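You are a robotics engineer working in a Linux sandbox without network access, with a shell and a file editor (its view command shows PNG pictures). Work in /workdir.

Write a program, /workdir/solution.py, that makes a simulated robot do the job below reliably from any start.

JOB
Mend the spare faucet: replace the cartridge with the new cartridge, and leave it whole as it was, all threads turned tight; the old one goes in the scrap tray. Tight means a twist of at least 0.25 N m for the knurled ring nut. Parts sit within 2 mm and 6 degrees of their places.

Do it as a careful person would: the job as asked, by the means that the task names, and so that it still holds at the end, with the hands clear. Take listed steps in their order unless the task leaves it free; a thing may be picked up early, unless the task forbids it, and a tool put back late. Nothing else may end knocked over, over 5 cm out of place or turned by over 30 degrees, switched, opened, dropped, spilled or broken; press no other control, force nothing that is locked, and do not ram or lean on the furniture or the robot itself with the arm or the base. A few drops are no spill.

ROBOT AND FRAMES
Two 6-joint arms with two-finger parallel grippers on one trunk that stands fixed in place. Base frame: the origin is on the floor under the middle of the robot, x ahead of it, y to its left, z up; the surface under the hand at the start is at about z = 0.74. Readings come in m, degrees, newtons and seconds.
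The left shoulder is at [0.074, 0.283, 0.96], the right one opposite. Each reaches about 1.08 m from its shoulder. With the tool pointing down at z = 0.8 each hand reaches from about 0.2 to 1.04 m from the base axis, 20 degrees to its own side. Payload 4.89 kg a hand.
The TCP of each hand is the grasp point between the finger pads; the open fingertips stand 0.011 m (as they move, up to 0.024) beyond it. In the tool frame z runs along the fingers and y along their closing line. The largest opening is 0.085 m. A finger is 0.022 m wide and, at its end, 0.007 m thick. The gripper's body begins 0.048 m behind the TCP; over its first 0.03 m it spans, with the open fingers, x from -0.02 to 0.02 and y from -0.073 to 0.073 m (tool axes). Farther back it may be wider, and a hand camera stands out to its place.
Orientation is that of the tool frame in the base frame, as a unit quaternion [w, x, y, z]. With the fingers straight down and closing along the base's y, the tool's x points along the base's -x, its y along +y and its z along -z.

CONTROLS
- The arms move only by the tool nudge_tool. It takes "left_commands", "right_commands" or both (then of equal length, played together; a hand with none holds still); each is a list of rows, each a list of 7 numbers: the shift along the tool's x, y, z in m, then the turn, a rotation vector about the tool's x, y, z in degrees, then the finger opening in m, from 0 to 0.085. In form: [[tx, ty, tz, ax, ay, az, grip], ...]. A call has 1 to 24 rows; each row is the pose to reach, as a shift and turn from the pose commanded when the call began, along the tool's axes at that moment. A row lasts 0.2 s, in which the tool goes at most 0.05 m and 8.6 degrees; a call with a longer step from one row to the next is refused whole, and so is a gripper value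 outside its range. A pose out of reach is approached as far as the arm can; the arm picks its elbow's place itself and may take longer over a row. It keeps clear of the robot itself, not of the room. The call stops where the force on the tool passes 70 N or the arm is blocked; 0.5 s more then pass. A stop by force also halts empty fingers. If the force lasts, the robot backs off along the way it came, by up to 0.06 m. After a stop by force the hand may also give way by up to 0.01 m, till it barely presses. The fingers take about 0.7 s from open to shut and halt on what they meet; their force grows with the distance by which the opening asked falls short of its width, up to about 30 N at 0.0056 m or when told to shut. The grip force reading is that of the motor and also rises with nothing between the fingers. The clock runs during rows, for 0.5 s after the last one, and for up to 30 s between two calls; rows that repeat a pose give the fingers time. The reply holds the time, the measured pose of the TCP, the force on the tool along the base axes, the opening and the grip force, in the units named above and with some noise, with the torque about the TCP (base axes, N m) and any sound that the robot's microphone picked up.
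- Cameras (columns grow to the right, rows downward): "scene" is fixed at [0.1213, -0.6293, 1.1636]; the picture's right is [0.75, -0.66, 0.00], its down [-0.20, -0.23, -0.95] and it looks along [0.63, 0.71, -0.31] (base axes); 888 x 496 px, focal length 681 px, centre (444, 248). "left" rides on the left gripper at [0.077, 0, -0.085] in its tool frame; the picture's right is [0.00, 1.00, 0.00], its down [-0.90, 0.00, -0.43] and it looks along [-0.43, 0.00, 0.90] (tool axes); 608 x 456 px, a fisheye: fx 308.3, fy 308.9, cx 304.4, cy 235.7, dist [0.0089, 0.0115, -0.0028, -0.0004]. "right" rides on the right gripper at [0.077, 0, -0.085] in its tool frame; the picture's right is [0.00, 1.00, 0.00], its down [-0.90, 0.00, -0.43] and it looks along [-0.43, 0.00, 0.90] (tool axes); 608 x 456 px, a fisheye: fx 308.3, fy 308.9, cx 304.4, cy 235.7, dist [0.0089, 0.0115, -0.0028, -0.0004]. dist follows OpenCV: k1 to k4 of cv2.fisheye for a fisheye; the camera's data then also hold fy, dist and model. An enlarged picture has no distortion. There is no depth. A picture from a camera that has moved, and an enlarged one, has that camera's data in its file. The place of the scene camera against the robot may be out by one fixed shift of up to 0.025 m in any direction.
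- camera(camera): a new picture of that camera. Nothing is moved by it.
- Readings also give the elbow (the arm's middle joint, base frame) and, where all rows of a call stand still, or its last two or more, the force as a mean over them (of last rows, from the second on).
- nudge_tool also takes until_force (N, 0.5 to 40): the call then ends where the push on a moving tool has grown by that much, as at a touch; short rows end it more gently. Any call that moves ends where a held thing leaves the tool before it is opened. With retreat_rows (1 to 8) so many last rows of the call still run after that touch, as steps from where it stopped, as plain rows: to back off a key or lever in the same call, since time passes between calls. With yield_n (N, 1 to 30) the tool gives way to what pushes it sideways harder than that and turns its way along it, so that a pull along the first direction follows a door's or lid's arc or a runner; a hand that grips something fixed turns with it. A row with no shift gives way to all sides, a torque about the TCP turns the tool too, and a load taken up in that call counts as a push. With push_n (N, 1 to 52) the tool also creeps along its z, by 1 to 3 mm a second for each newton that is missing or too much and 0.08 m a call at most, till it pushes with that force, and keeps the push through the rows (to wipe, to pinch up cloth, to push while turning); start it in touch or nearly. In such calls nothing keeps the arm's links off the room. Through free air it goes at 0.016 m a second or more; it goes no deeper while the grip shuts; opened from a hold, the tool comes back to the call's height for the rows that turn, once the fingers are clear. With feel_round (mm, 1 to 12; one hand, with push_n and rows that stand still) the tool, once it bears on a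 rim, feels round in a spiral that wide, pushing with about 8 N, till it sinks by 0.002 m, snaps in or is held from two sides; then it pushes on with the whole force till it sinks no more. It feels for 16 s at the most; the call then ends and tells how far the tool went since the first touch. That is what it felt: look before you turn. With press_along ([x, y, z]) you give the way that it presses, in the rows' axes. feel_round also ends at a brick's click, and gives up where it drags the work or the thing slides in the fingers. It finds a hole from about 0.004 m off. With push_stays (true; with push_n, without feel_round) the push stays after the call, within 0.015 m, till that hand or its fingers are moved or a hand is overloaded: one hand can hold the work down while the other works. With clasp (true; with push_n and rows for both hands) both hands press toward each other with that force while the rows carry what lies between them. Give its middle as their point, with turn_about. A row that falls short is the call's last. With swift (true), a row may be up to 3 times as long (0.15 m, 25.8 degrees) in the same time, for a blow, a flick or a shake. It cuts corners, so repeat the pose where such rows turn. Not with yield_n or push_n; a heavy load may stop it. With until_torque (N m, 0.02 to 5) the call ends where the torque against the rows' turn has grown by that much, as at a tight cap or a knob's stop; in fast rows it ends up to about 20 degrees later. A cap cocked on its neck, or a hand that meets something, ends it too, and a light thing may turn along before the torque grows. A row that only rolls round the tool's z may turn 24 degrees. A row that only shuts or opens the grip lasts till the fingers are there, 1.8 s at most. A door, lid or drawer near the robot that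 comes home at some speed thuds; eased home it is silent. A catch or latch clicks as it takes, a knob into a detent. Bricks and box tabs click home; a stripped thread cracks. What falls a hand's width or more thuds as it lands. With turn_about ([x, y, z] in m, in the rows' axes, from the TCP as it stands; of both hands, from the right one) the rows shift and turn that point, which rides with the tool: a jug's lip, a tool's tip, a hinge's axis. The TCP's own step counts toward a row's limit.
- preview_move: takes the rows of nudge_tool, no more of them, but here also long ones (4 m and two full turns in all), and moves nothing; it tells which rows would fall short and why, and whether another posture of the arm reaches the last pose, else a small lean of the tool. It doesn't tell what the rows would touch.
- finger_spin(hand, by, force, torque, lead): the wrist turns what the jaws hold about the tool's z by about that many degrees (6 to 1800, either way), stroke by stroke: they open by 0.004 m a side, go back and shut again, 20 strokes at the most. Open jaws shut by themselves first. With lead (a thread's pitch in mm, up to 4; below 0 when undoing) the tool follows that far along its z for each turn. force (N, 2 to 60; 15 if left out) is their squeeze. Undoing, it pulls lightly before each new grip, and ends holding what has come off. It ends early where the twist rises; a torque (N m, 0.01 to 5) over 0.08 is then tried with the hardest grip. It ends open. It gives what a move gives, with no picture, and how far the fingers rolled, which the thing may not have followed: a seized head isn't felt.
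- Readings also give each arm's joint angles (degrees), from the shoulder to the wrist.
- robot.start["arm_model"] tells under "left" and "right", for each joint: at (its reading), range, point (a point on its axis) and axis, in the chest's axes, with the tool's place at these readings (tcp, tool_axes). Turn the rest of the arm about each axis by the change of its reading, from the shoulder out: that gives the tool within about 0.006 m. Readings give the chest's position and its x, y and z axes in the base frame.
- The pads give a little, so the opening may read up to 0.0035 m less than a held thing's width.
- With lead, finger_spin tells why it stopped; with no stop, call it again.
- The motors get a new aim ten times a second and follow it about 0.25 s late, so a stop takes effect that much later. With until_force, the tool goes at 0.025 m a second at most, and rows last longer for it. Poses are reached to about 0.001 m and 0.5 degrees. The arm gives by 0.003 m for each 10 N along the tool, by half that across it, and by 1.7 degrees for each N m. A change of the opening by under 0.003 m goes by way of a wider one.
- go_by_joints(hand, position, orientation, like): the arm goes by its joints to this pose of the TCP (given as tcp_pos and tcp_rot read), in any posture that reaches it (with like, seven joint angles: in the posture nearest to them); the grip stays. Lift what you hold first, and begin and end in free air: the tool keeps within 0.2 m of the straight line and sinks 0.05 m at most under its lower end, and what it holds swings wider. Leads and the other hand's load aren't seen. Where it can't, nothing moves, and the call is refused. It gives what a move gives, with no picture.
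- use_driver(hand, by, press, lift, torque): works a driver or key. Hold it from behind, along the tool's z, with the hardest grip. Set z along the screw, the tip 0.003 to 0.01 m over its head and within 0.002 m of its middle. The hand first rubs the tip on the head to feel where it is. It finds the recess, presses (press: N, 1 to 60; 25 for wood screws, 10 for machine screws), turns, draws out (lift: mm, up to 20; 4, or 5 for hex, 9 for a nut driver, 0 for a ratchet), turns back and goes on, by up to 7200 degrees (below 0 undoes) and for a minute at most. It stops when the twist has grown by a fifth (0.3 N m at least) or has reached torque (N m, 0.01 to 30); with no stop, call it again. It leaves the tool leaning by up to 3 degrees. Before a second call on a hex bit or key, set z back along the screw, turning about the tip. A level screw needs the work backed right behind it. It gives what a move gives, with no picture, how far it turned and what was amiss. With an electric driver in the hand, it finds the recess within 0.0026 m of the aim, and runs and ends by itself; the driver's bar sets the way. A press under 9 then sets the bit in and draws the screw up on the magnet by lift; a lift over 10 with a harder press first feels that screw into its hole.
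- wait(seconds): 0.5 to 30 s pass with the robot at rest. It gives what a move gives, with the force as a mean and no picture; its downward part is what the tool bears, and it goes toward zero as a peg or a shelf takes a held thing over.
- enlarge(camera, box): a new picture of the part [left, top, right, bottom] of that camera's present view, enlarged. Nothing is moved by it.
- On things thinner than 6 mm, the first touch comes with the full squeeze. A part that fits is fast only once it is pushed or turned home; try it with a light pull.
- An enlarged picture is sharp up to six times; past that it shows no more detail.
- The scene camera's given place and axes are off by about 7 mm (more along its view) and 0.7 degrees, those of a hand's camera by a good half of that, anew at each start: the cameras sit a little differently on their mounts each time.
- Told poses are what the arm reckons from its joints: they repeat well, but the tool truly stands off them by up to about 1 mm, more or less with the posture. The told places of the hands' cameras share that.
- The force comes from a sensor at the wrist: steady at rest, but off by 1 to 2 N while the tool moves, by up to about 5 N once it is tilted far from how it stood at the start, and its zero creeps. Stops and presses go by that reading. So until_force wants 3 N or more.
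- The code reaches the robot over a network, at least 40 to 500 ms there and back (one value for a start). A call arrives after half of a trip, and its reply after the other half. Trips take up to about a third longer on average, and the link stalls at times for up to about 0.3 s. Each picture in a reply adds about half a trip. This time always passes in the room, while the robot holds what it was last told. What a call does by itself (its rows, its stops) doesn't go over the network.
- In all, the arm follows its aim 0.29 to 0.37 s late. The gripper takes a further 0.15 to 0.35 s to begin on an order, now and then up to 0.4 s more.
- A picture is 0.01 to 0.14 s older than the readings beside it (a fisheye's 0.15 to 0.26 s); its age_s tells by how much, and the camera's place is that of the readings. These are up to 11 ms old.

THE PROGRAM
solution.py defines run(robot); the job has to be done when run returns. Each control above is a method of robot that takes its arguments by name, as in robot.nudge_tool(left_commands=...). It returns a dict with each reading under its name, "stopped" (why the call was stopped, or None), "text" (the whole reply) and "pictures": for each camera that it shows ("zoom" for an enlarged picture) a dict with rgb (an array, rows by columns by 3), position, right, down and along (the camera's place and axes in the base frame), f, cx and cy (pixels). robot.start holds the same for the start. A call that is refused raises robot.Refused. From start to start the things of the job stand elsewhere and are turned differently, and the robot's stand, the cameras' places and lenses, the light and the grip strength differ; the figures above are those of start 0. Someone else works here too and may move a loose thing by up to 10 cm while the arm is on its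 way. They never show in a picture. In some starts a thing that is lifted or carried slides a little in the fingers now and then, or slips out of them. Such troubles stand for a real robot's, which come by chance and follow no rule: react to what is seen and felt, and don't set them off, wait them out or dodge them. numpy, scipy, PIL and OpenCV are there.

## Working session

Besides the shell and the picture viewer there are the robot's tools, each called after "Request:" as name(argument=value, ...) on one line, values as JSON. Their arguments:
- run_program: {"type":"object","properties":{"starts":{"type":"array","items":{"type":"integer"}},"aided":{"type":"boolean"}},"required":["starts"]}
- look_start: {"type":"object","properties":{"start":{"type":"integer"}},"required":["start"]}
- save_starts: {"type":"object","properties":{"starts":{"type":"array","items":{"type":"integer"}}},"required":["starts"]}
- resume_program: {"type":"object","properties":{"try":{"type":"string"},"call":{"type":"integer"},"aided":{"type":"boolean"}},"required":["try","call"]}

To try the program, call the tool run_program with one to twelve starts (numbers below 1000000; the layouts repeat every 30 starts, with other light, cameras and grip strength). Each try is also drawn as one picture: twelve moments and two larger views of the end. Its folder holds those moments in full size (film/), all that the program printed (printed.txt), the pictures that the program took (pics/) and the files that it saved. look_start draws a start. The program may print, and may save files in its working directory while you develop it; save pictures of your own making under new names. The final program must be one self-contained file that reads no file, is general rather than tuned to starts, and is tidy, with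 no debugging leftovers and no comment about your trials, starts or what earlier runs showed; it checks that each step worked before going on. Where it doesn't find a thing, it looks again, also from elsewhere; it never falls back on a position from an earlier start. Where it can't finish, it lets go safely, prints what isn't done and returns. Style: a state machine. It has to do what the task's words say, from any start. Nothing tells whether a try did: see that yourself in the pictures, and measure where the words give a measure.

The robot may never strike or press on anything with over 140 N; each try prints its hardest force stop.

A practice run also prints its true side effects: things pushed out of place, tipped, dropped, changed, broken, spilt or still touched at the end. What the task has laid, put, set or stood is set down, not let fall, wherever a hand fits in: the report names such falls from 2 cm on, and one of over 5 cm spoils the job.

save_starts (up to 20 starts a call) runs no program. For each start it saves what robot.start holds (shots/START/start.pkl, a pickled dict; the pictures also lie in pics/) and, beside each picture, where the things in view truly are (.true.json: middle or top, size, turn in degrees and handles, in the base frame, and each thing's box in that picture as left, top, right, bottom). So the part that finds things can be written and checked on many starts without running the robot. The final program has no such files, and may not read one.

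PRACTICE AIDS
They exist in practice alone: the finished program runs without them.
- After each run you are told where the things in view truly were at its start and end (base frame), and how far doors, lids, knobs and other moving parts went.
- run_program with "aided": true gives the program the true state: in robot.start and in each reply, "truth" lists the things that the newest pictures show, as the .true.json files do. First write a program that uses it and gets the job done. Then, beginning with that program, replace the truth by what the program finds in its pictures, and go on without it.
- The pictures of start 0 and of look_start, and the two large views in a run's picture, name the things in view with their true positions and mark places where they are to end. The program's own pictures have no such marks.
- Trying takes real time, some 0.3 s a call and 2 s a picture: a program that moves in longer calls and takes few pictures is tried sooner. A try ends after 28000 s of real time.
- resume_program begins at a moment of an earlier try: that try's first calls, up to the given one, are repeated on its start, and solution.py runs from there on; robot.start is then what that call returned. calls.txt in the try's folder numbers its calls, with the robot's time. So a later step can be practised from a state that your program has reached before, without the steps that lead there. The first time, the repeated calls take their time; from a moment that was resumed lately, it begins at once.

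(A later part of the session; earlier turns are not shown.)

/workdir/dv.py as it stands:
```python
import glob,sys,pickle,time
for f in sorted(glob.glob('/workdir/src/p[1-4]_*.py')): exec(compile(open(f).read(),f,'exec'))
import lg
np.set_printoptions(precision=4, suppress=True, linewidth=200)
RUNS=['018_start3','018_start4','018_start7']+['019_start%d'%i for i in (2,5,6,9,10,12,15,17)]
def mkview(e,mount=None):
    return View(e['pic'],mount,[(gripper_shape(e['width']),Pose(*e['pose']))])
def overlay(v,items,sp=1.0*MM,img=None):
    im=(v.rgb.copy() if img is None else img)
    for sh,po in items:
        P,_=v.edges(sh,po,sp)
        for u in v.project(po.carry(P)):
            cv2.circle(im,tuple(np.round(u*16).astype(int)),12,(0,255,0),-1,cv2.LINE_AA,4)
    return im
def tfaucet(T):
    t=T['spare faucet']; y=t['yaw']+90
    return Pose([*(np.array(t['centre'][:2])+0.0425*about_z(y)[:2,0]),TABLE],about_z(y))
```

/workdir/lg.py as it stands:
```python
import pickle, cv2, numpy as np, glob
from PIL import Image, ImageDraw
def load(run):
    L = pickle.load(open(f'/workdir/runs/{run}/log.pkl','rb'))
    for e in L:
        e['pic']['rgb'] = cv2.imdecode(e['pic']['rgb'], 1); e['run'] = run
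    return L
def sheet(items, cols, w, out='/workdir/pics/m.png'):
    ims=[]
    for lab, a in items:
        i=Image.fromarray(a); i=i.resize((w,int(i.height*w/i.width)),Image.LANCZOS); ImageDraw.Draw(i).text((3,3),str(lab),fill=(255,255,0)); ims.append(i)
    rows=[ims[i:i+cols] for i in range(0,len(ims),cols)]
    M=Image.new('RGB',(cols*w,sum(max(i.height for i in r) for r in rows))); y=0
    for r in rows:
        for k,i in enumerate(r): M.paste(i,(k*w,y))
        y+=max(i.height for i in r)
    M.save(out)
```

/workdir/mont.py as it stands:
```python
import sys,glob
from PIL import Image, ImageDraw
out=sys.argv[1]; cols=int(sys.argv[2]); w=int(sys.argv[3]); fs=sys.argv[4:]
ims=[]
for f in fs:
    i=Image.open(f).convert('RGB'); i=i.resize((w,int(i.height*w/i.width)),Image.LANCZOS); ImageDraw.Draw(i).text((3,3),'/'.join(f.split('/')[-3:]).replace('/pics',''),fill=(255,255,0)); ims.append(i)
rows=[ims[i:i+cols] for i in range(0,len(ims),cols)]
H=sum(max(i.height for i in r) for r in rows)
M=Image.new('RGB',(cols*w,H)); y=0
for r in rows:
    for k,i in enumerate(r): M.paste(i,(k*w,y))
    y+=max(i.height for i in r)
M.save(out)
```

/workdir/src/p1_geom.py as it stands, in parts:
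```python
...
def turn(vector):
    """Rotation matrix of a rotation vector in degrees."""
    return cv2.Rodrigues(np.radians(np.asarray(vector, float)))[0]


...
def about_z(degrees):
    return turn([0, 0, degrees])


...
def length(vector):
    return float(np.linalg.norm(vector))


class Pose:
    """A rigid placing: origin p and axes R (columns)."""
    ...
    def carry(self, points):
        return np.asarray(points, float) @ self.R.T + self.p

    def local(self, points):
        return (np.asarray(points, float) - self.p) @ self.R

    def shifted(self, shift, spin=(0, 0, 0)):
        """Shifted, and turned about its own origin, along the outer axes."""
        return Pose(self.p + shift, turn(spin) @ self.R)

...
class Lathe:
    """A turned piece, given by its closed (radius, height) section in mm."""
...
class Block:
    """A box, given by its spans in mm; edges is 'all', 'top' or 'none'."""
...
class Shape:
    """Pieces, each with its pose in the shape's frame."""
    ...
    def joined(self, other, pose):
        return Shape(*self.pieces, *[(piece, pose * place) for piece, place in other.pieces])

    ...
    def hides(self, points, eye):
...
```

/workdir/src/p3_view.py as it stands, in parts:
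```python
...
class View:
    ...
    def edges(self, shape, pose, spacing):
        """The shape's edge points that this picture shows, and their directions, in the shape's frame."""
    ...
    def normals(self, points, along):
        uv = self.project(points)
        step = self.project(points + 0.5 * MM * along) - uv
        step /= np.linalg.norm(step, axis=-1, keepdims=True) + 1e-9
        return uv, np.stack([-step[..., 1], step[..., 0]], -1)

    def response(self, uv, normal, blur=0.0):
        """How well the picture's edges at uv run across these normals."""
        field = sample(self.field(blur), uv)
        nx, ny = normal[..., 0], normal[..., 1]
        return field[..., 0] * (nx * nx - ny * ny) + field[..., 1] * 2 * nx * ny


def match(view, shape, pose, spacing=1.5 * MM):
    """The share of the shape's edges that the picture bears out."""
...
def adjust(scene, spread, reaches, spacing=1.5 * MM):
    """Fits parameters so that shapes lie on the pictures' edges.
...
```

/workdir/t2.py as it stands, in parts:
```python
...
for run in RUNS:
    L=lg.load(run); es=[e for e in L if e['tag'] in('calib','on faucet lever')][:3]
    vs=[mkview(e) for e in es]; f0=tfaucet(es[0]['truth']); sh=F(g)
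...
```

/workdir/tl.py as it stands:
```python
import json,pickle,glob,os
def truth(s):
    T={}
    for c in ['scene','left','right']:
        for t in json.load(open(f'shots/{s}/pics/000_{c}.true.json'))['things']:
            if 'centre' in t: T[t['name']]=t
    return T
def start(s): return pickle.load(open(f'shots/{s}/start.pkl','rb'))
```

View /workdir/pics/m.png

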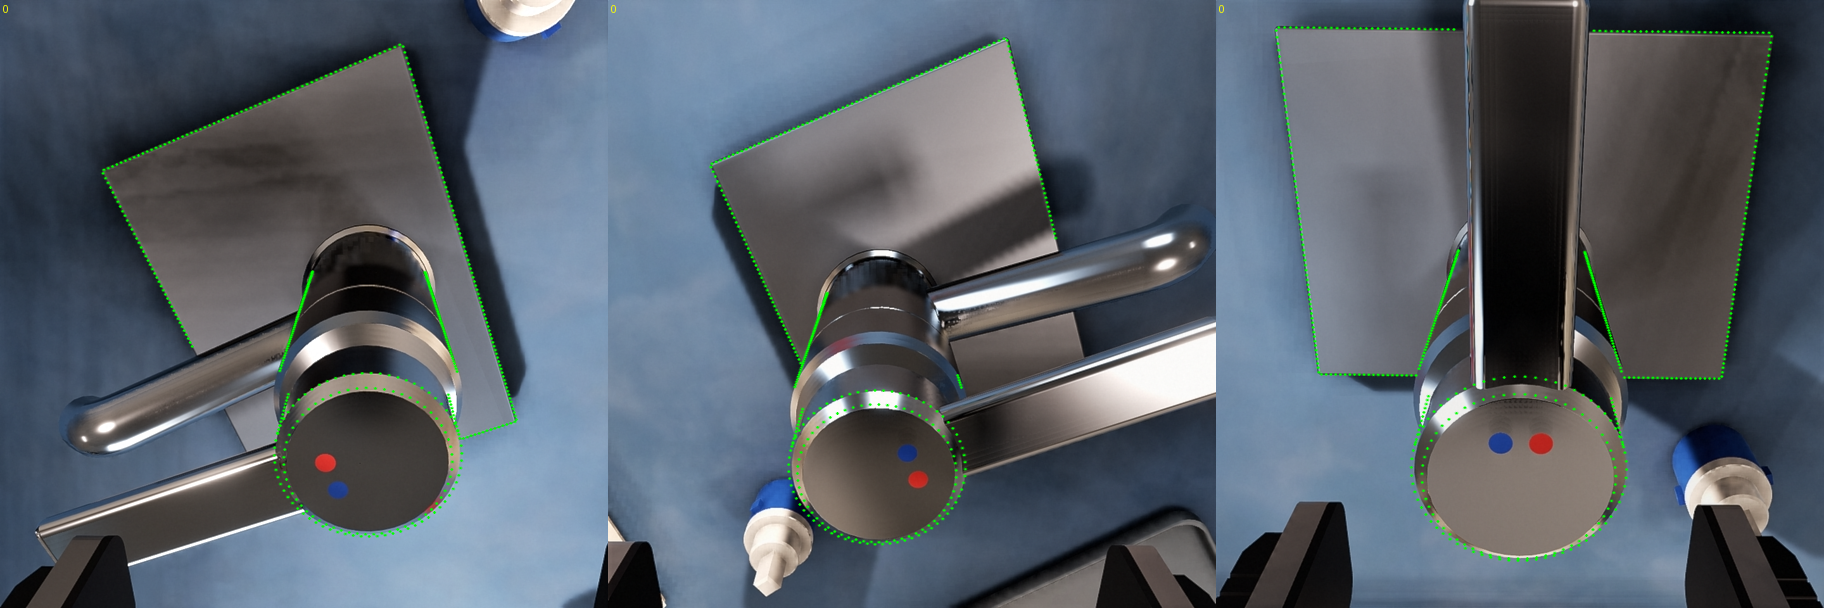

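```bash
cd /workdir && cat > t3.py <<'EOF'
from dv import *
from scipy.ndimage import maximum_filter
def F(g):
    return Shape(Block((g[0],g[1]),(-g[2],g[2]),(0,g[3]),'top'), Lathe([(0,8),(26,8),(26,125),(22,133),(22,g[6]),(g[4],160),(0,160)],[(g[4],160),(g[5],g[6])]), Block((-135,0),(-13,13),(50,112),'none'),Block((-90,0),(-11,11),(148,158),'none'))
D={}
for run in RUNS:
    L=lg.load(run); es=[e for e in L if e['tag'] in('calib','on faucet lever')][:3]
    D[run]=([mkview(e) for e in es],tfaucet(es[0]['truth']))
CAL=pickle.load(open('cal.pkl','rb'))
def calib(g,reach):
    sh=F(g); tot=[]; X={}
    for run,(vs,f0) in D.items():
        x0=CAL[run][0]
        def scene(d):
            x=x0+d
            return [(v,v.told*Pose(x[:3],turn(x[3:6])),sh,f0.shifted([x[6],x[7],0],[0,0,x[8]])) for v in vs]
        d=adjust(scene,[.004]*3+[.5]*3+[.001,.001,1],np.array(reach)*MM); f=scene(d)[0][3]
        X[run]=(x0+d,f.p,f.R)
        for v in vs:
            P,A=v.edges(sh,f,MM); uv,n=v.normals(f.carry(P),A@f.R.T); tot.append(v.response(uv,n).mean())
    return np.mean(tot),X
g=[-85,45,85,8,19,22,157]
best,CAL=calib(g,[3,2,1,.6]); print(best)
for i,st in [(4,.25),(6,.5),(5,.25),(2,.5),(3,1),(0,.5),(1,.5)]:
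    res=[]
    for s in (-st,st):
        h=list(g); h[i]+=s; sc,X=calib(h,[1,.6]); res.append(round(sc,3))
        if sc>best+.002: best,gb,XB=sc,h,X; upd=True
    if 'upd' in dir() and upd: g,CAL,upd=gb,XB,False
    print(i,res,g,round(best,3))
for run,(x,_,_) in CAL.items(): print(run,(x[:3]/MM).round(1),x[3:6].round(2),(x[6:8]/MM).round(1),x[8].round(2))
pickle.dump(CAL,open('cal.pkl','wb'))
EOF
python3 t3.py
```

```text
0.7233331059185477
4 [np.float64(0.736), np.float64(0.702)] [-85, 45, 85, 8, 18.75, 22, 157] 0.736
6 [np.float64(0.768), np.float64(0.723)] [-85, 45, 85, 8, 18.75, 22, 156.5] 0.768
5 [np.float64(0.785), np.float64(0.737)] [-85, 45, 85, 8, 18.75, 21.75, 156.5] 0.785
2 [np.float64(0.738), np.float64(0.768)] [-85, 45, 85, 8, 18.75, 21.75, 156.5] 0.785
3 [np.float64(0.773), np.float64(0.787)] [-85, 45, 85, 9, 18.75, 21.75, 156.5] 0.787
0 [np.float64(0.751), np.float64(0.784)] [-85, 45, 85, 9, 18.75, 21.75, 156.5] 0.787
1 [np.float64(0.796), np.float64(0.747)] [-85, 44.5, 85, 9, 18.75, 21.75, 156.5] 0.796
018_start3 [-2.1  5.7 -1.8] [0.75 0.2  0.04] [-0.7  0.7] -0.48
018_start4 [ 1.1  2.6 -4.9] [0.09 0.12 0.05] [1.6 1. ] -0.01
018_start7 [-0.4 -1.   5. ] [0.25 0.47 0.26] [ 1.  -0.8] 0.03
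019_start2 [ 0.3 -1.3  3. ] [-0.04 -0.11 -0.15] [ 1.8 -0.7] -0.29
019_start5 [-0.1  3.   4.8] [ 0.54 -0.12 -0.17] [ 1.1 -1.1] -0.26
019_start6 [-2.   1.1  2. ] [0.25 0.4  0.11] [-1.9 -0.6] -0.4
019_start9 [-4.7  2.8  3.6] [ 0.16 -0.32 -0.13] [-0.5  0.2] -0.4
019_start10 [0.6 1.6 0.1] [ 0.21  0.11 -0.04] [-0.9  0.2] -0.32
019_start12 [-2.2 -1.4  2.8] [0.49 0.26 0.19] [-0.6 -0.9] 0.02
019_start15 [-0.3  1.2  0.5] [ 0.46 -0.01 -0.24] [0.7 0.8] -0.55
019_start17 [ 0.9  1.5 12.8] [ 0.32 -0.16  0.13] [0.1 0.8] 0.77
```

```bash
cd /workdir && cat > t4.py <<'EOF'
from dv import *
from scipy.ndimage import maximum_filter
CAL=pickle.load(open('cal.pkl','rb'))
base=Shape(Block((-85,44.7),(-85,85),(0,9),'top'), Lathe([(0,8),(26,8),(26,100),(0,100)],[]), Block((-135,0),(-13,13),(50,112),'none'))
rs=np.arange(4,33,.25); zs=np.arange(0,166,.25); ang=np.radians(np.arange(0,360,6))
acc={}
ST={'calib':0,'on faucet lever':0,'on faucet dome':1,'done faucet dome':1,'on knurled ring nut':2,'done knurled ring nut':2,'done new cartridge':3}
for run in RUNS:
    x,fp,fR=CAL[run]; m=Pose(x[:3],turn(x[3:6]))
    for e in lg.load(run):
        if e['tag'] not in ST: continue
        v=mkview(e,m); f0=Pose(fp,fR) if ST[e['tag']]<2 and 'done' not in e['tag'] else tfaucet(e['truth']).shifted([x[6],x[7],0])
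        cam=v.camera
        sc=lambda d:[(v,cam,base,f0.shifted([d[0],d[1],0],[0,0,d[2]]))]
        f=sc(adjust(sc,[.002,.002,1],np.array([3,2,1,.7])*MM))[0][3]
        R,Z,A=np.meshgrid(rs*MM,zs*MM,ang,indexing='ij')
        sel=(Z[0,:,0]<.02)|(Z[0,:,0]>.06); R,Z,A=R[:,sel],Z[:,sel],A[:,sel]
        P=np.stack([R*np.cos(A),R*np.sin(A),Z],-1)+f.p; T=np.stack([-np.sin(A),np.cos(A),0*A],-1)
        uv,n=v.normals(P,T); acc.setdefault(ST[e['tag']],[]).append(v.response(uv,n).mean(2))
zz=zs[sel]; ims=[]
for k in range(4):
    E=np.mean(acc[k],0); pk=np.argwhere((E==maximum_filter(E,(5,9)))&(E>.17))
    print(k,len(acc[k]),[(float(rs[i]),float(zz[j]),round(float(E[i,j]),2)) for i,j in sorted(pk,key=lambda q:q[1])])
    ims.append((k,cv2.applyColorMap(np.clip(E.T[::-1]*400,0,255).astype(np.uint8),cv2.COLORMAP_INFERNO)[...,::-1].copy()))
lg.sheet(ims,4,232)
EOF
time python3 t4.py
```

```text
0 33 [(29.0, 13.0, 0.2), (26.75, 14.5, 0.2), (26.75, 74.5, 0.21), (26.75, 99.5, 0.24), (26.5, 102.0, 0.23), (26.5, 124.75, 0.33), (24.25, 128.5, 0.3), (21.5, 138.25, 0.27), (25.0, 150.75, 0.22), (21.75, 156.75, 0.58), (18.75, 160.0, 0.61), (15.0, 165.75, 0.18)]
1 19 [(6.0, 19.75, 0.19), (26.5, 71.0, 0.18), (8.0, 77.5, 0.2), (26.75, 98.5, 0.32), (26.75, 102.5, 0.28), (28.5, 108.75, 0.2), (22.75, 111.75, 0.19), (24.25, 116.5, 0.22), (30.75, 118.25, 0.2), (22.0, 120.5, 0.17), (22.75, 123.0, 0.17), (11.0, 124.0, 0.33), (26.5, 125.0, 0.69), (9.75, 126.25, 0.29), (24.5, 128.5, 0.82), (13.25, 129.75, 0.59), (5.0, 130.0, 0.22), (12.0, 132.0, 0.7), (15.25, 132.75, 0.57), (6.25, 133.0, 0.3), (5.0, 134.5, 0.29), (7.0, 135.5, 0.25), (13.5, 136.25, 0.48), (5.25, 139.25, 0.17), (8.5, 139.5, 0.21), (17.25, 140.25, 0.28), (16.0, 142.0, 0.3), (10.0, 143.25, 0.31), (12.0, 148.25, 0.23), (4.75, 152.0, 0.3)]
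2 19 [(26.5, 70.75, 0.19), (26.75, 73.5, 0.18), (20.5, 79.0, 0.18), (21.25, 81.75, 0.19), (22.75, 82.75, 0.17), (21.75, 83.5, 0.19), (25.25, 96.75, 0.31), (26.5, 97.75, 0.37), (24.0, 98.5, 0.23), (26.0, 100.5, 0.36), (22.75, 100.75, 0.25), (24.25, 106.75, 0.31), (7.25, 109.0, 0.18), (8.0, 111.25, 0.2), (29.25, 112.75, 0.29), (4.75, 114.25, 0.18), (27.0, 116.5, 0.32), (12.25, 122.0, 0.44), (24.0, 122.0, 0.6), (12.75, 123.75, 0.42), (23.0, 124.0, 0.52), (12.5, 125.5, 0.42), (9.75, 126.25, 0.3), (13.25, 128.5, 0.42), (5.0, 129.75, 0.25), (18.5, 131.75, 0.2), (12.0, 132.25, 0.69), (6.25, 132.5, 0.31), (5.0, 134.5, 0.33), (7.0, 135.25, 0.27), (16.25, 135.25, 0.29), (14.5, 138.5, 0.31), (5.0, 138.75, 0.2), (8.75, 139.5, 0.25), (10.75, 144.5, 0.26), (4.75, 152.0, 0.32), (4.5, 154.75, 0.29)]
3 9 [(21.25, 81.25, 0.19), (9.5, 83.25, 0.17), (15.0, 93.25, 0.2), (13.0, 93.5, 0.19), (15.75, 95.5, 0.21), (13.75, 96.0, 0.22), (12.75, 98.0, 0.18), (14.5, 98.25, 0.23), (26.5, 98.5, 0.67), (15.0, 99.75, 0.22), (13.5, 100.25, 0.18), (20.75, 100.5, 0.29), (21.25, 102.75, 0.29), (22.75, 107.75, 0.26), (18.5, 110.75, 0.47), (20.5, 111.0, 0.53), (17.75, 113.5, 0.49), (19.5, 114.5, 0.52), (16.25, 114.75, 0.24), (18.75, 116.75, 0.47), (17.5, 119.0, 0.52), (12.25, 120.5, 0.34), (21.5, 124.75, 0.27), (9.75, 126.5, 0.3), (14.75, 126.5, 0.33), (20.25, 126.75, 0.24), (17.0, 132.25, 0.2), (12.0, 132.5, 0.6), (6.25, 132.75, 0.3), (5.0, 134.5, 0.33), (7.0, 135.25, 0.25), (14.0, 137.25, 0.24), (5.0, 139.5, 0.22), (8.75, 139.5, 0.23), (10.0, 143.5, 0.21), (4.75, 152.0, 0.32), (4.5, 155.5, 0.22)]
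real	0m59.660s
user	0m50.246s
sys	0m10.229s
```

```bash
cd /workdir && python3 mont.py pics/m.png 4 450 runs/004_start0/pics/00[3456]_zoom.png runs/012_start1/pics/*zoom.png runs/013_start1/pics/*zoom.png 2>&1 | tail -1; ls runs/012_start1/pics runs/013_start1/pics | grep zoom.png | wc -l
```

```text
10
```

View /workdir/pics/m.png

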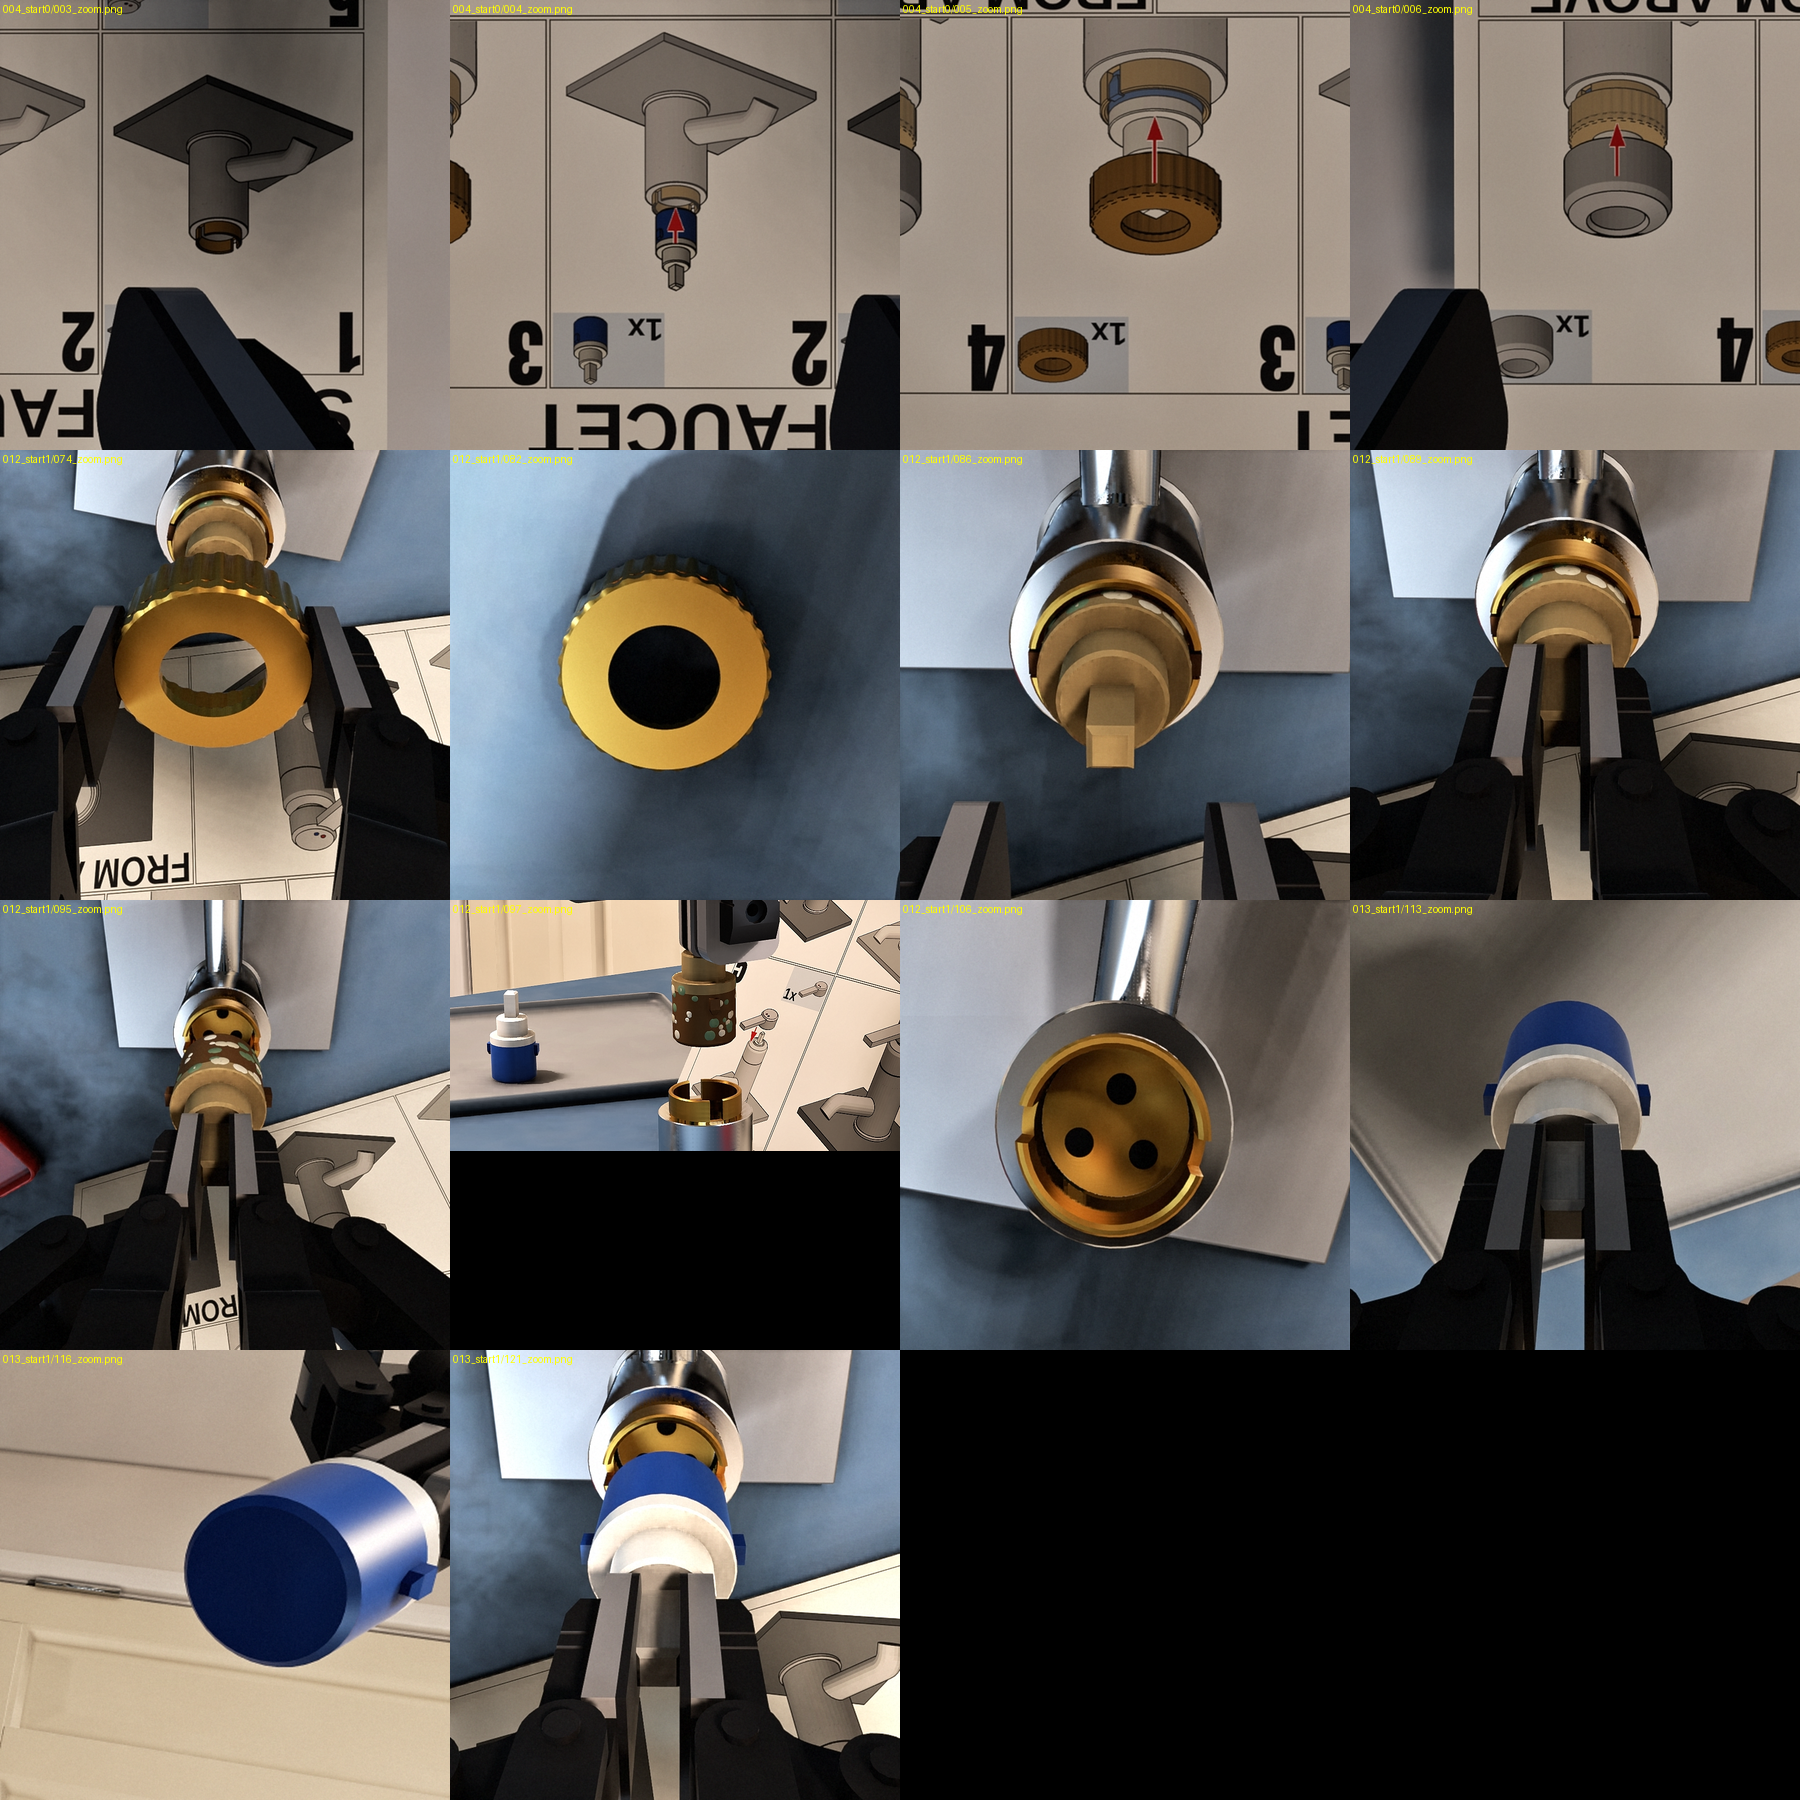

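```bash
cd /workdir && cat > src/p2_parts.py <<'EOF'


# ---------------------------------------------------------------- the faucet and its parts
# Each frame has z up from the foot of the thing; spout and handle point along -x.

def disc(radius, x, y, z):
    return Lathe([(0, -1), (radius, -1), (radius, 0), (0, 0)], [(radius, 0)]), Pose(np.array([x, y, z]) * MM)


def bar(radius, start, end):
    """A round bar in the plane y = 0."""
    start, span = np.array(start, float), np.subtract(end, start)
    section = [(0, 0), (radius, 0), (radius, length(span)), (0, length(span))]
    return Lathe(section, []), Pose(start * MM, turn([0, math.degrees(math.atan2(span[0], span[2])), 0]))


BODY = Shape(
    Block((-85, 44.7), (-85, 85), (0, 9), 'top'),
    Lathe([(0, 9), (26.5, 9), (26.5, 98.5), (25, 100), (20.7, 100), (20.7, 111), (19.7, 112), (18.3, 111),
           (18.3, 84), (0, 84)], [(26.5, 98.5), (20.7, 111), (18.3, 111)]),
    bar(12, (-22, 0, 55), (-122, 0, 82)))
CARTRIDGE = Shape(
    Lathe([(0, 0), (16, 0), (17.5, 1.5), (17.5, 35.5), (12, 35.5), (12, 48.4), (0, 48.4)],
          [(17.5, 1.5), (17.5, 29.5), (17.5, 35.5), (12, 48.4)]),
    Block((-4.5, 4.5), (-4.5, 4.5), (48.4, 70)),
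    Block((-3.3, 3.3), (17, 20.3), (19, 27)), Block((-3.3, 3.3), (-20.3, -17), (19, 27)))
NUT = Shape(Lathe([(21, 0), (24, 0), (24, 16.5), (23, 18), (12.7, 18), (12.7, 14), (21, 14)],
                  [(21, 0), (24, 0), (23, 18), (12.7, 18)]))
DOME = Shape(Lathe([(25, 0), (26.5, 0), (26.5, 25), (24.5, 28.5), (15.25, 32.75), (13.25, 29.75), (13.25, 26), (25, 25)],
                   [(26.5, 0), (26.5, 25), (24.5, 28.5), (15.25, 32.75), (13.25, 29.75)]))
LEVER = Shape(
    Lathe([(0, 0), (21.7, 0), (21.7, 18.7), (18.75, 22), (0, 22)], [(21.7, 0), (21.7, 18.7), (18.75, 22)]),
    Block((-88, -20), (-10, 10), (11, 18), 'top'),
    disc(2.5, -8, -4, 22), disc(2.5, -8, 4, 22))
EOF
cat > t5.py <<'EOF'
from dv import *
CAL=pickle.load(open('cal.pkl','rb'))
SH={'new cartridge':CARTRIDGE,'cartridge':CARTRIDGE,'knurled ring nut':NUT,'faucet dome':DOME,'faucet lever':LEVER}
def tpart(T,name):
    t=T[name]; c=np.array(t['centre']); y=t['yaw']+90
    if name=='faucet lever': c=c+0.033*about_z(y)[:,0]
    return Pose([c[0],c[1],t['foot_top_z'][0]],about_z(y))
if __name__=='__main__':
    run=RUNS[int(sys.argv[1])]; x,fp,fR=CAL[run]; m=Pose(x[:3],turn(x[3:6])); L=lg.load(run); out=[]
    for i in map(int,sys.argv[2:]):
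        e=L[i]; v=mkview(e,m); cam=v.camera; name=e['tag'].split(' ',1)[-1]
        if e['tag'].startswith(('pick','set','left','fit')): sh,f0=SH[name],tpart(e['truth'],name)
        else:
            sh=BODY; f0=tfaucet(e['truth'])
            for n,z in (('cartridge',84),('knurled ring nut',106),('faucet dome',100),('faucet lever',138)):
                sh=sh.joined(SH[n],Pose([0,0,z*MM]))
                if n in e['tag']: break
        sc=lambda d:[(v,cam,sh,f0.shifted([d[0],d[1],d[3]],[0,0,d[2]]))]
        d=adjust(sc,[.002,.002,1,.0005],np.array([3,2,1,.7])*MM); f=sc(d)[0][3]; s=match(v,sh,f)
        print(e['tag'],(d[[0,1,3]]/MM).round(1),d[2].round(1),round(s,2)); out.append((e['tag'],overlay(v,[(sh,f)],1.2*MM)))
    lg.sheet(out,3,608)
EOF
python3 t5.py 3 3 19 21 20 32 24
```

```text
calib [ 1.3 -0.8 -0. ] -0.5 0.86
pick new cartridge [ 1.1 -1.2 -0. ] -0.1 0.79
done new cartridge [ 1.6 -1.  -0.2] -0.4 0.82
fit new cartridge [ 0.9 -0.7 -0. ] -0.0 0.82
pick faucet lever [ 1.1 -0.9  0.2] -1.1 0.65
fit knurled ring nut [ 1.3 -1.  -0.4] 0.0 0.89
```

View /workdir/pics/m.png

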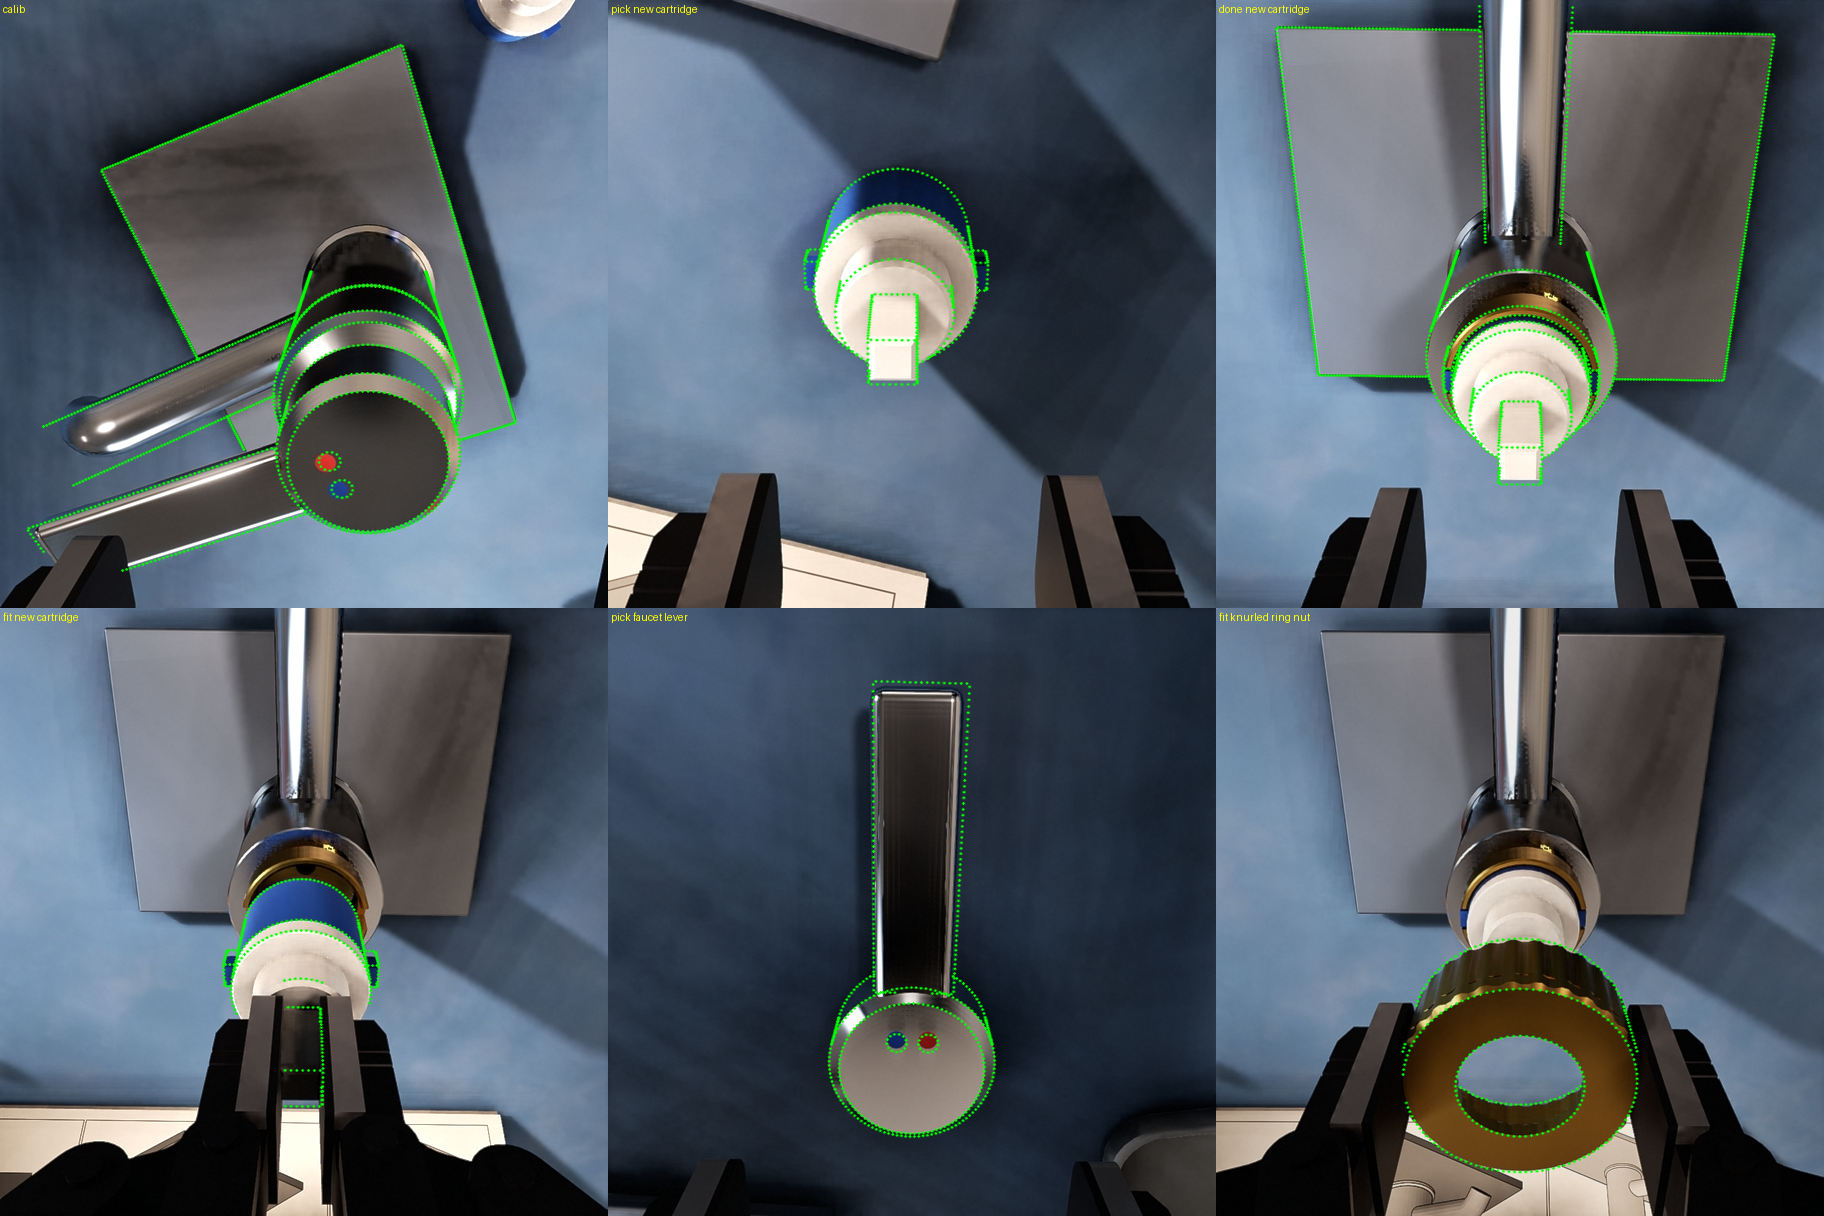

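```bash
cd /workdir && cat > t6.py <<'EOF'
from t5 import *
def stack(tag):
    sh=BODY
    for n,z in (('cartridge',84),('knurled ring nut',106),('faucet dome',100),('faucet lever',138)):
        sh=sh.joined(SH[n],Pose([0,0,z*MM]))
        if n in tag: break
    return sh
V={'f':[],'lever':[],'cart':[]}
for run in RUNS[::2]:
    x,fp,fR=CAL[run]; m=Pose(x[:3],turn(x[3:6]))
    for e in lg.load(run):
        tag=e['tag']
        if tag in('calib','on faucet lever','on faucet dome','above'): sh,f0=stack(tag),tfaucet(e['truth'])
        elif tag in('pick new cartridge','fit new cartridge'): sh,f0=CARTRIDGE,tpart(e['truth'],'new cartridge')
        else: continue
        v=mkview(e,m); cam=v.camera; f0=f0.shifted([x[6],x[7],0])
        sc=lambda d:[(v,cam,sh,f0.shifted([d[0],d[1],d[3]],[0,0,d[2]]))]
        f=sc(adjust(sc,[.002,.002,1,.0005],np.array([3,2,1,.7])*MM))[0][3]
        if 'cart' in tag: V['cart'].append((v,f))
        else:
            V['f'].append((v,f,sh))
            if 'dome' not in tag: V['lever'].append((v,f*Pose([0,0,.138])))
def opt(name,make,g,views,occ,steps=(1,.5,.25)):
    def score(g):
        sh=Shape(*make(g)); tot=[]
        for it in views:
            v,f=it[:2]; P,A=v.edges(sh,f,2*MM); k=~occ(it).hides(P,f.local(v.camera.p)); P,A=P[k],A[k]
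            if len(P): uv,n=v.normals(f.carry(P),A@f.R.T); tot+=list(v.response(uv,n,1.0))
        return np.mean(tot)
    best=score(g); s0=best
    for st in steps:
        for rep in range(3):
            ch=False
            for i in range(len(g)):
                for s in (st,-st):
                    h=list(g); h[i]+=s; sc=score(h)
                    if sc>best+.002: best,g,ch=sc,h,True; break
            if not ch: break
    print(name,g,round(s0,2),round(best,2),flush=True)
hub=Shape(LEVER.pieces[0]); cb=Shape(CARTRIDGE.pieces[0])
opt('dots',lambda g:[disc(g[0],g[1],-g[2],22),disc(g[0],g[1],g[2],22)],[2.3,-8.7,4],V['lever'],lambda it:hub,(.25,))
opt('handle',lambda g:[Block((g[0],-20),(-g[1],g[1]),(11,g[2]),'top')],[-87,9.3,18],V['lever'],lambda it:hub)
opt('lugs',lambda g:[Block((-g[0],g[0]),(17,g[1]),(g[2],g[3])),Block((-g[0],g[0]),(-g[1],-17),(g[2],g[3]))],[3.,20.3,20,27],V['cart'],lambda it:cb)
opt('stem',lambda g:[Block((-g[0],g[0]),(-g[0],g[0]),(48.4,g[1]))],[4.5,69.5],V['cart'][::2],lambda it:cb,(.5,.25))
opt('spout',lambda g:[bar(g[0],(-22,0,g[1]),(-110,0,g[2]))],[10.5,53,72],V['f'],lambda it:Shape(*[p for i,p in enumerate(it[2].pieces) if i!=2]),(2,1,.5))
EOF
time python3 t6.py
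```

```text
dots [2.3, -8.95, 4] 0.89 0.95
handle [-86.5, 9.05, 18.5] 0.57 0.59
lugs [2.25, 20.3, 20.75, 26.25] 0.29 0.48
stem [4.5, 68.5] 0.54 0.62
spout [11.5, 47, 69] 0.6 0.74
real	0m16.917s
user	0m16.618s
sys	0m0.453s
```

```bash
cd /workdir && python3 - <<'EOF'
s=open('src/p2_parts.py').read()
s=s.replace("bar(12, (-22, 0, 55), (-122, 0, 82))","bar(11.5, (-22, 0, 47), (-116, 0, 70.5))")
s=s.replace("(48.4, 70))","(48.4, 69))").replace("Block((-3.3, 3.3), (17, 20.3), (19, 27)), Block((-3.3, 3.3), (-20.3, -17), (19, 27))","Block((-2.3, 2.3), (17, 20.3), (20.7, 26.3)), Block((-2.3, 2.3), (-20.3, -17), (20.7, 26.3))")
s=s.replace("Block((-88, -20), (-10, 10), (11, 18), 'top')","Block((-86.5, -20), (-9.2, 9.2), (11, 18.5), 'top')").replace("disc(2.5, -8, -4, 22), disc(2.5, -8, 4, 22)","disc(2.3, -9, -4, 22), disc(2.3, -9, 4, 22)")
open('src/p2_parts.py','w').write(s)
EOF
python3 -c "
import tl
s=tl.start(0); print(s.keys()); 
for j in s['arm_model']['left']['joints'] if 'joints' in s['arm_model']['left'] else []: print(j)
print({k:v for k,v in s['arm_model']['left'].items() if k!='joints'})
import numpy as np
print([ (tl.start(i)['left_tcp_pos'],tl.start(i)['right_tcp_pos']) for i in range(0,20,3)]); print(set(tuple(np.round(tl.start(i)['chest position'],3)) for i in range(20)))
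"
python3 -c "
import lg
out=[]
for r in ['018_start3','018_start4','018_start7']+['019_start%d'%i for i in (5,6,9,10,12,15,17)]:
    L=lg.load(r); T=L[-1]['truth']; out+=[(r,L[0]['pic']['rgb']),(r,L[1]['pic']['rgb'])]
    print(r,[(k[:8],T[k]['centre'][:2],T[k]['yaw']) for k in ('scrap tray','spare faucet leaflet','spare faucet') if k in T])
lg.sheet(out,5,384)"
```

```text
dict_keys(['stopped', 'text', 'time_s', 'left_tcp_pos', 'left_tcp_rot', 'left_contact_force', 'left_ft_torque', 'left_width', 'left_grasp_force', 'left_joint angles', 'left_elbow', 'right_tcp_pos', 'right_tcp_rot', 'right_contact_force', 'right_ft_torque', 'right_width', 'right_grasp_force', 'right_joint angles', 'right_elbow', 'chest position', 'chest axes', 'pictures', 'arm_model'])
{'at': [-5.99, 13.98, 0.0, 81.24, 95.24, 89.97, -5.98], 'range': [[-170.0, 170.0], [-95.0, 112.0], [0.0, 0.0], [2.0, 164.0], [-66.0, 273.0], [-170.0, 170.0], [-175.0, 175.0]], 'point': [[0.06, 0.42, 0.0], [0.0744, 0.2828, 0.0], [0.0744, 0.2828, 0.0], [0.1628, 0.4238, 0.4124], [0.5511, 0.4645, 0.3767], [0.5643, 0.3382, 0.3767], [0.6638, 0.3486, 0.2767]], 'axis': [[0.0, 0.0, -1.0], [-0.1044, 0.9945, 0.0], [0.0, 0.0, 0.0], [-0.1044, 0.9945, 0.0], [0.1044, -0.9945, 0.0], [0.9945, 0.1044, 0.0002], [-0.0003, 0.0005, 1.0]], 'slides': [False, False, False, False, False, False, False], 'tcp': [0.6639, 0.3485, 0.1347], 'tool_axes': [[-1.0, -0.0003, -0.0003], [-0.0003, 1.0, -0.0005], [0.0003, -0.0005, -1.0]]}
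[([0.6639, 0.3485, 1.0946], [0.5976, -0.1272, 1.0521]), ([0.5597, 0.2867, 1.0929], [0.5413, -0.145, 1.0767]), ([0.5412, 0.145, 1.077], [0.5138, -0.224, 1.1204]), ([0.5022, 0.2481, 1.0553], [0.5287, -0.1855, 1.1281]), ([0.5675, 0.3525, 1.0558], [0.5978, -0.1924, 1.1117]), ([0.5929, 0.3875, 1.1586], [0.5551, -0.077, 1.1059]), ([0.6593, 0.2198, 1.0739], [0.5799, -0.3251, 1.128])]
{(np.float64(0.0), np.float64(-0.0), np.float64(0.96))}
018_start3 [('scrap tr', [0.668, -0.225], -121.0), ('spare fa', [0.915, 0.007], -91.0), ('spare fa', [0.645, 0.056], -137.0)]
018_start4 [('scrap tr', [0.818, -0.328], -106.0), ('spare fa', [0.987, -0.015], -94.0), ('spare fa', [0.65, -0.022], -71.0)]
018_start7 [('scrap tr', [0.646, -0.258], -97.0), ('spare fa', [0.902, 0.069], -94.0), ('spare fa', [0.631, 0.025], -42.0)]
019_start5 [('scrap tr', [0.84, -0.277], -92.0), ('spare fa', [0.933, 0.059], -95.0), ('spare fa', [0.607, 0.097], -83.0)]
019_start6 [('scrap tr', [0.778, -0.298], -112.0), ('spare fa', [1.015, -0.075], -91.0), ('spare fa', [0.759, -0.029], -107.0)]
019_start9 [('scrap tr', [0.937, -0.331], -60.0), ('spare fa', [1.069, -0.007], -89.0), ('spare fa', [0.775, -0.021], -51.0)]
019_start10 [('scrap tr', [0.694, -0.367], -117.0), ('spare fa', [0.941, -0.138], -84.0), ('spare fa', [0.649, -0.094], -72.0)]
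019_start12 [('scrap tr', [0.746, -0.345], -79.0), ('spare fa', [0.892, -0.045], -93.0), ('spare fa', [0.623, 0.052], -71.0)]
019_start15 [('scrap tr', [0.679, -0.033], 5.0), ('spare fa', [0.901, -0.034], -95.0), ('spare fa', [0.633, 0.171], -103.0)]
019_start17 [('scrap tr', [0.693, -0.313], -75.0), ('spare fa', [0.929, -0.06], -92.0), ('spare fa', [0.603, -0.025], -31.0)]
```

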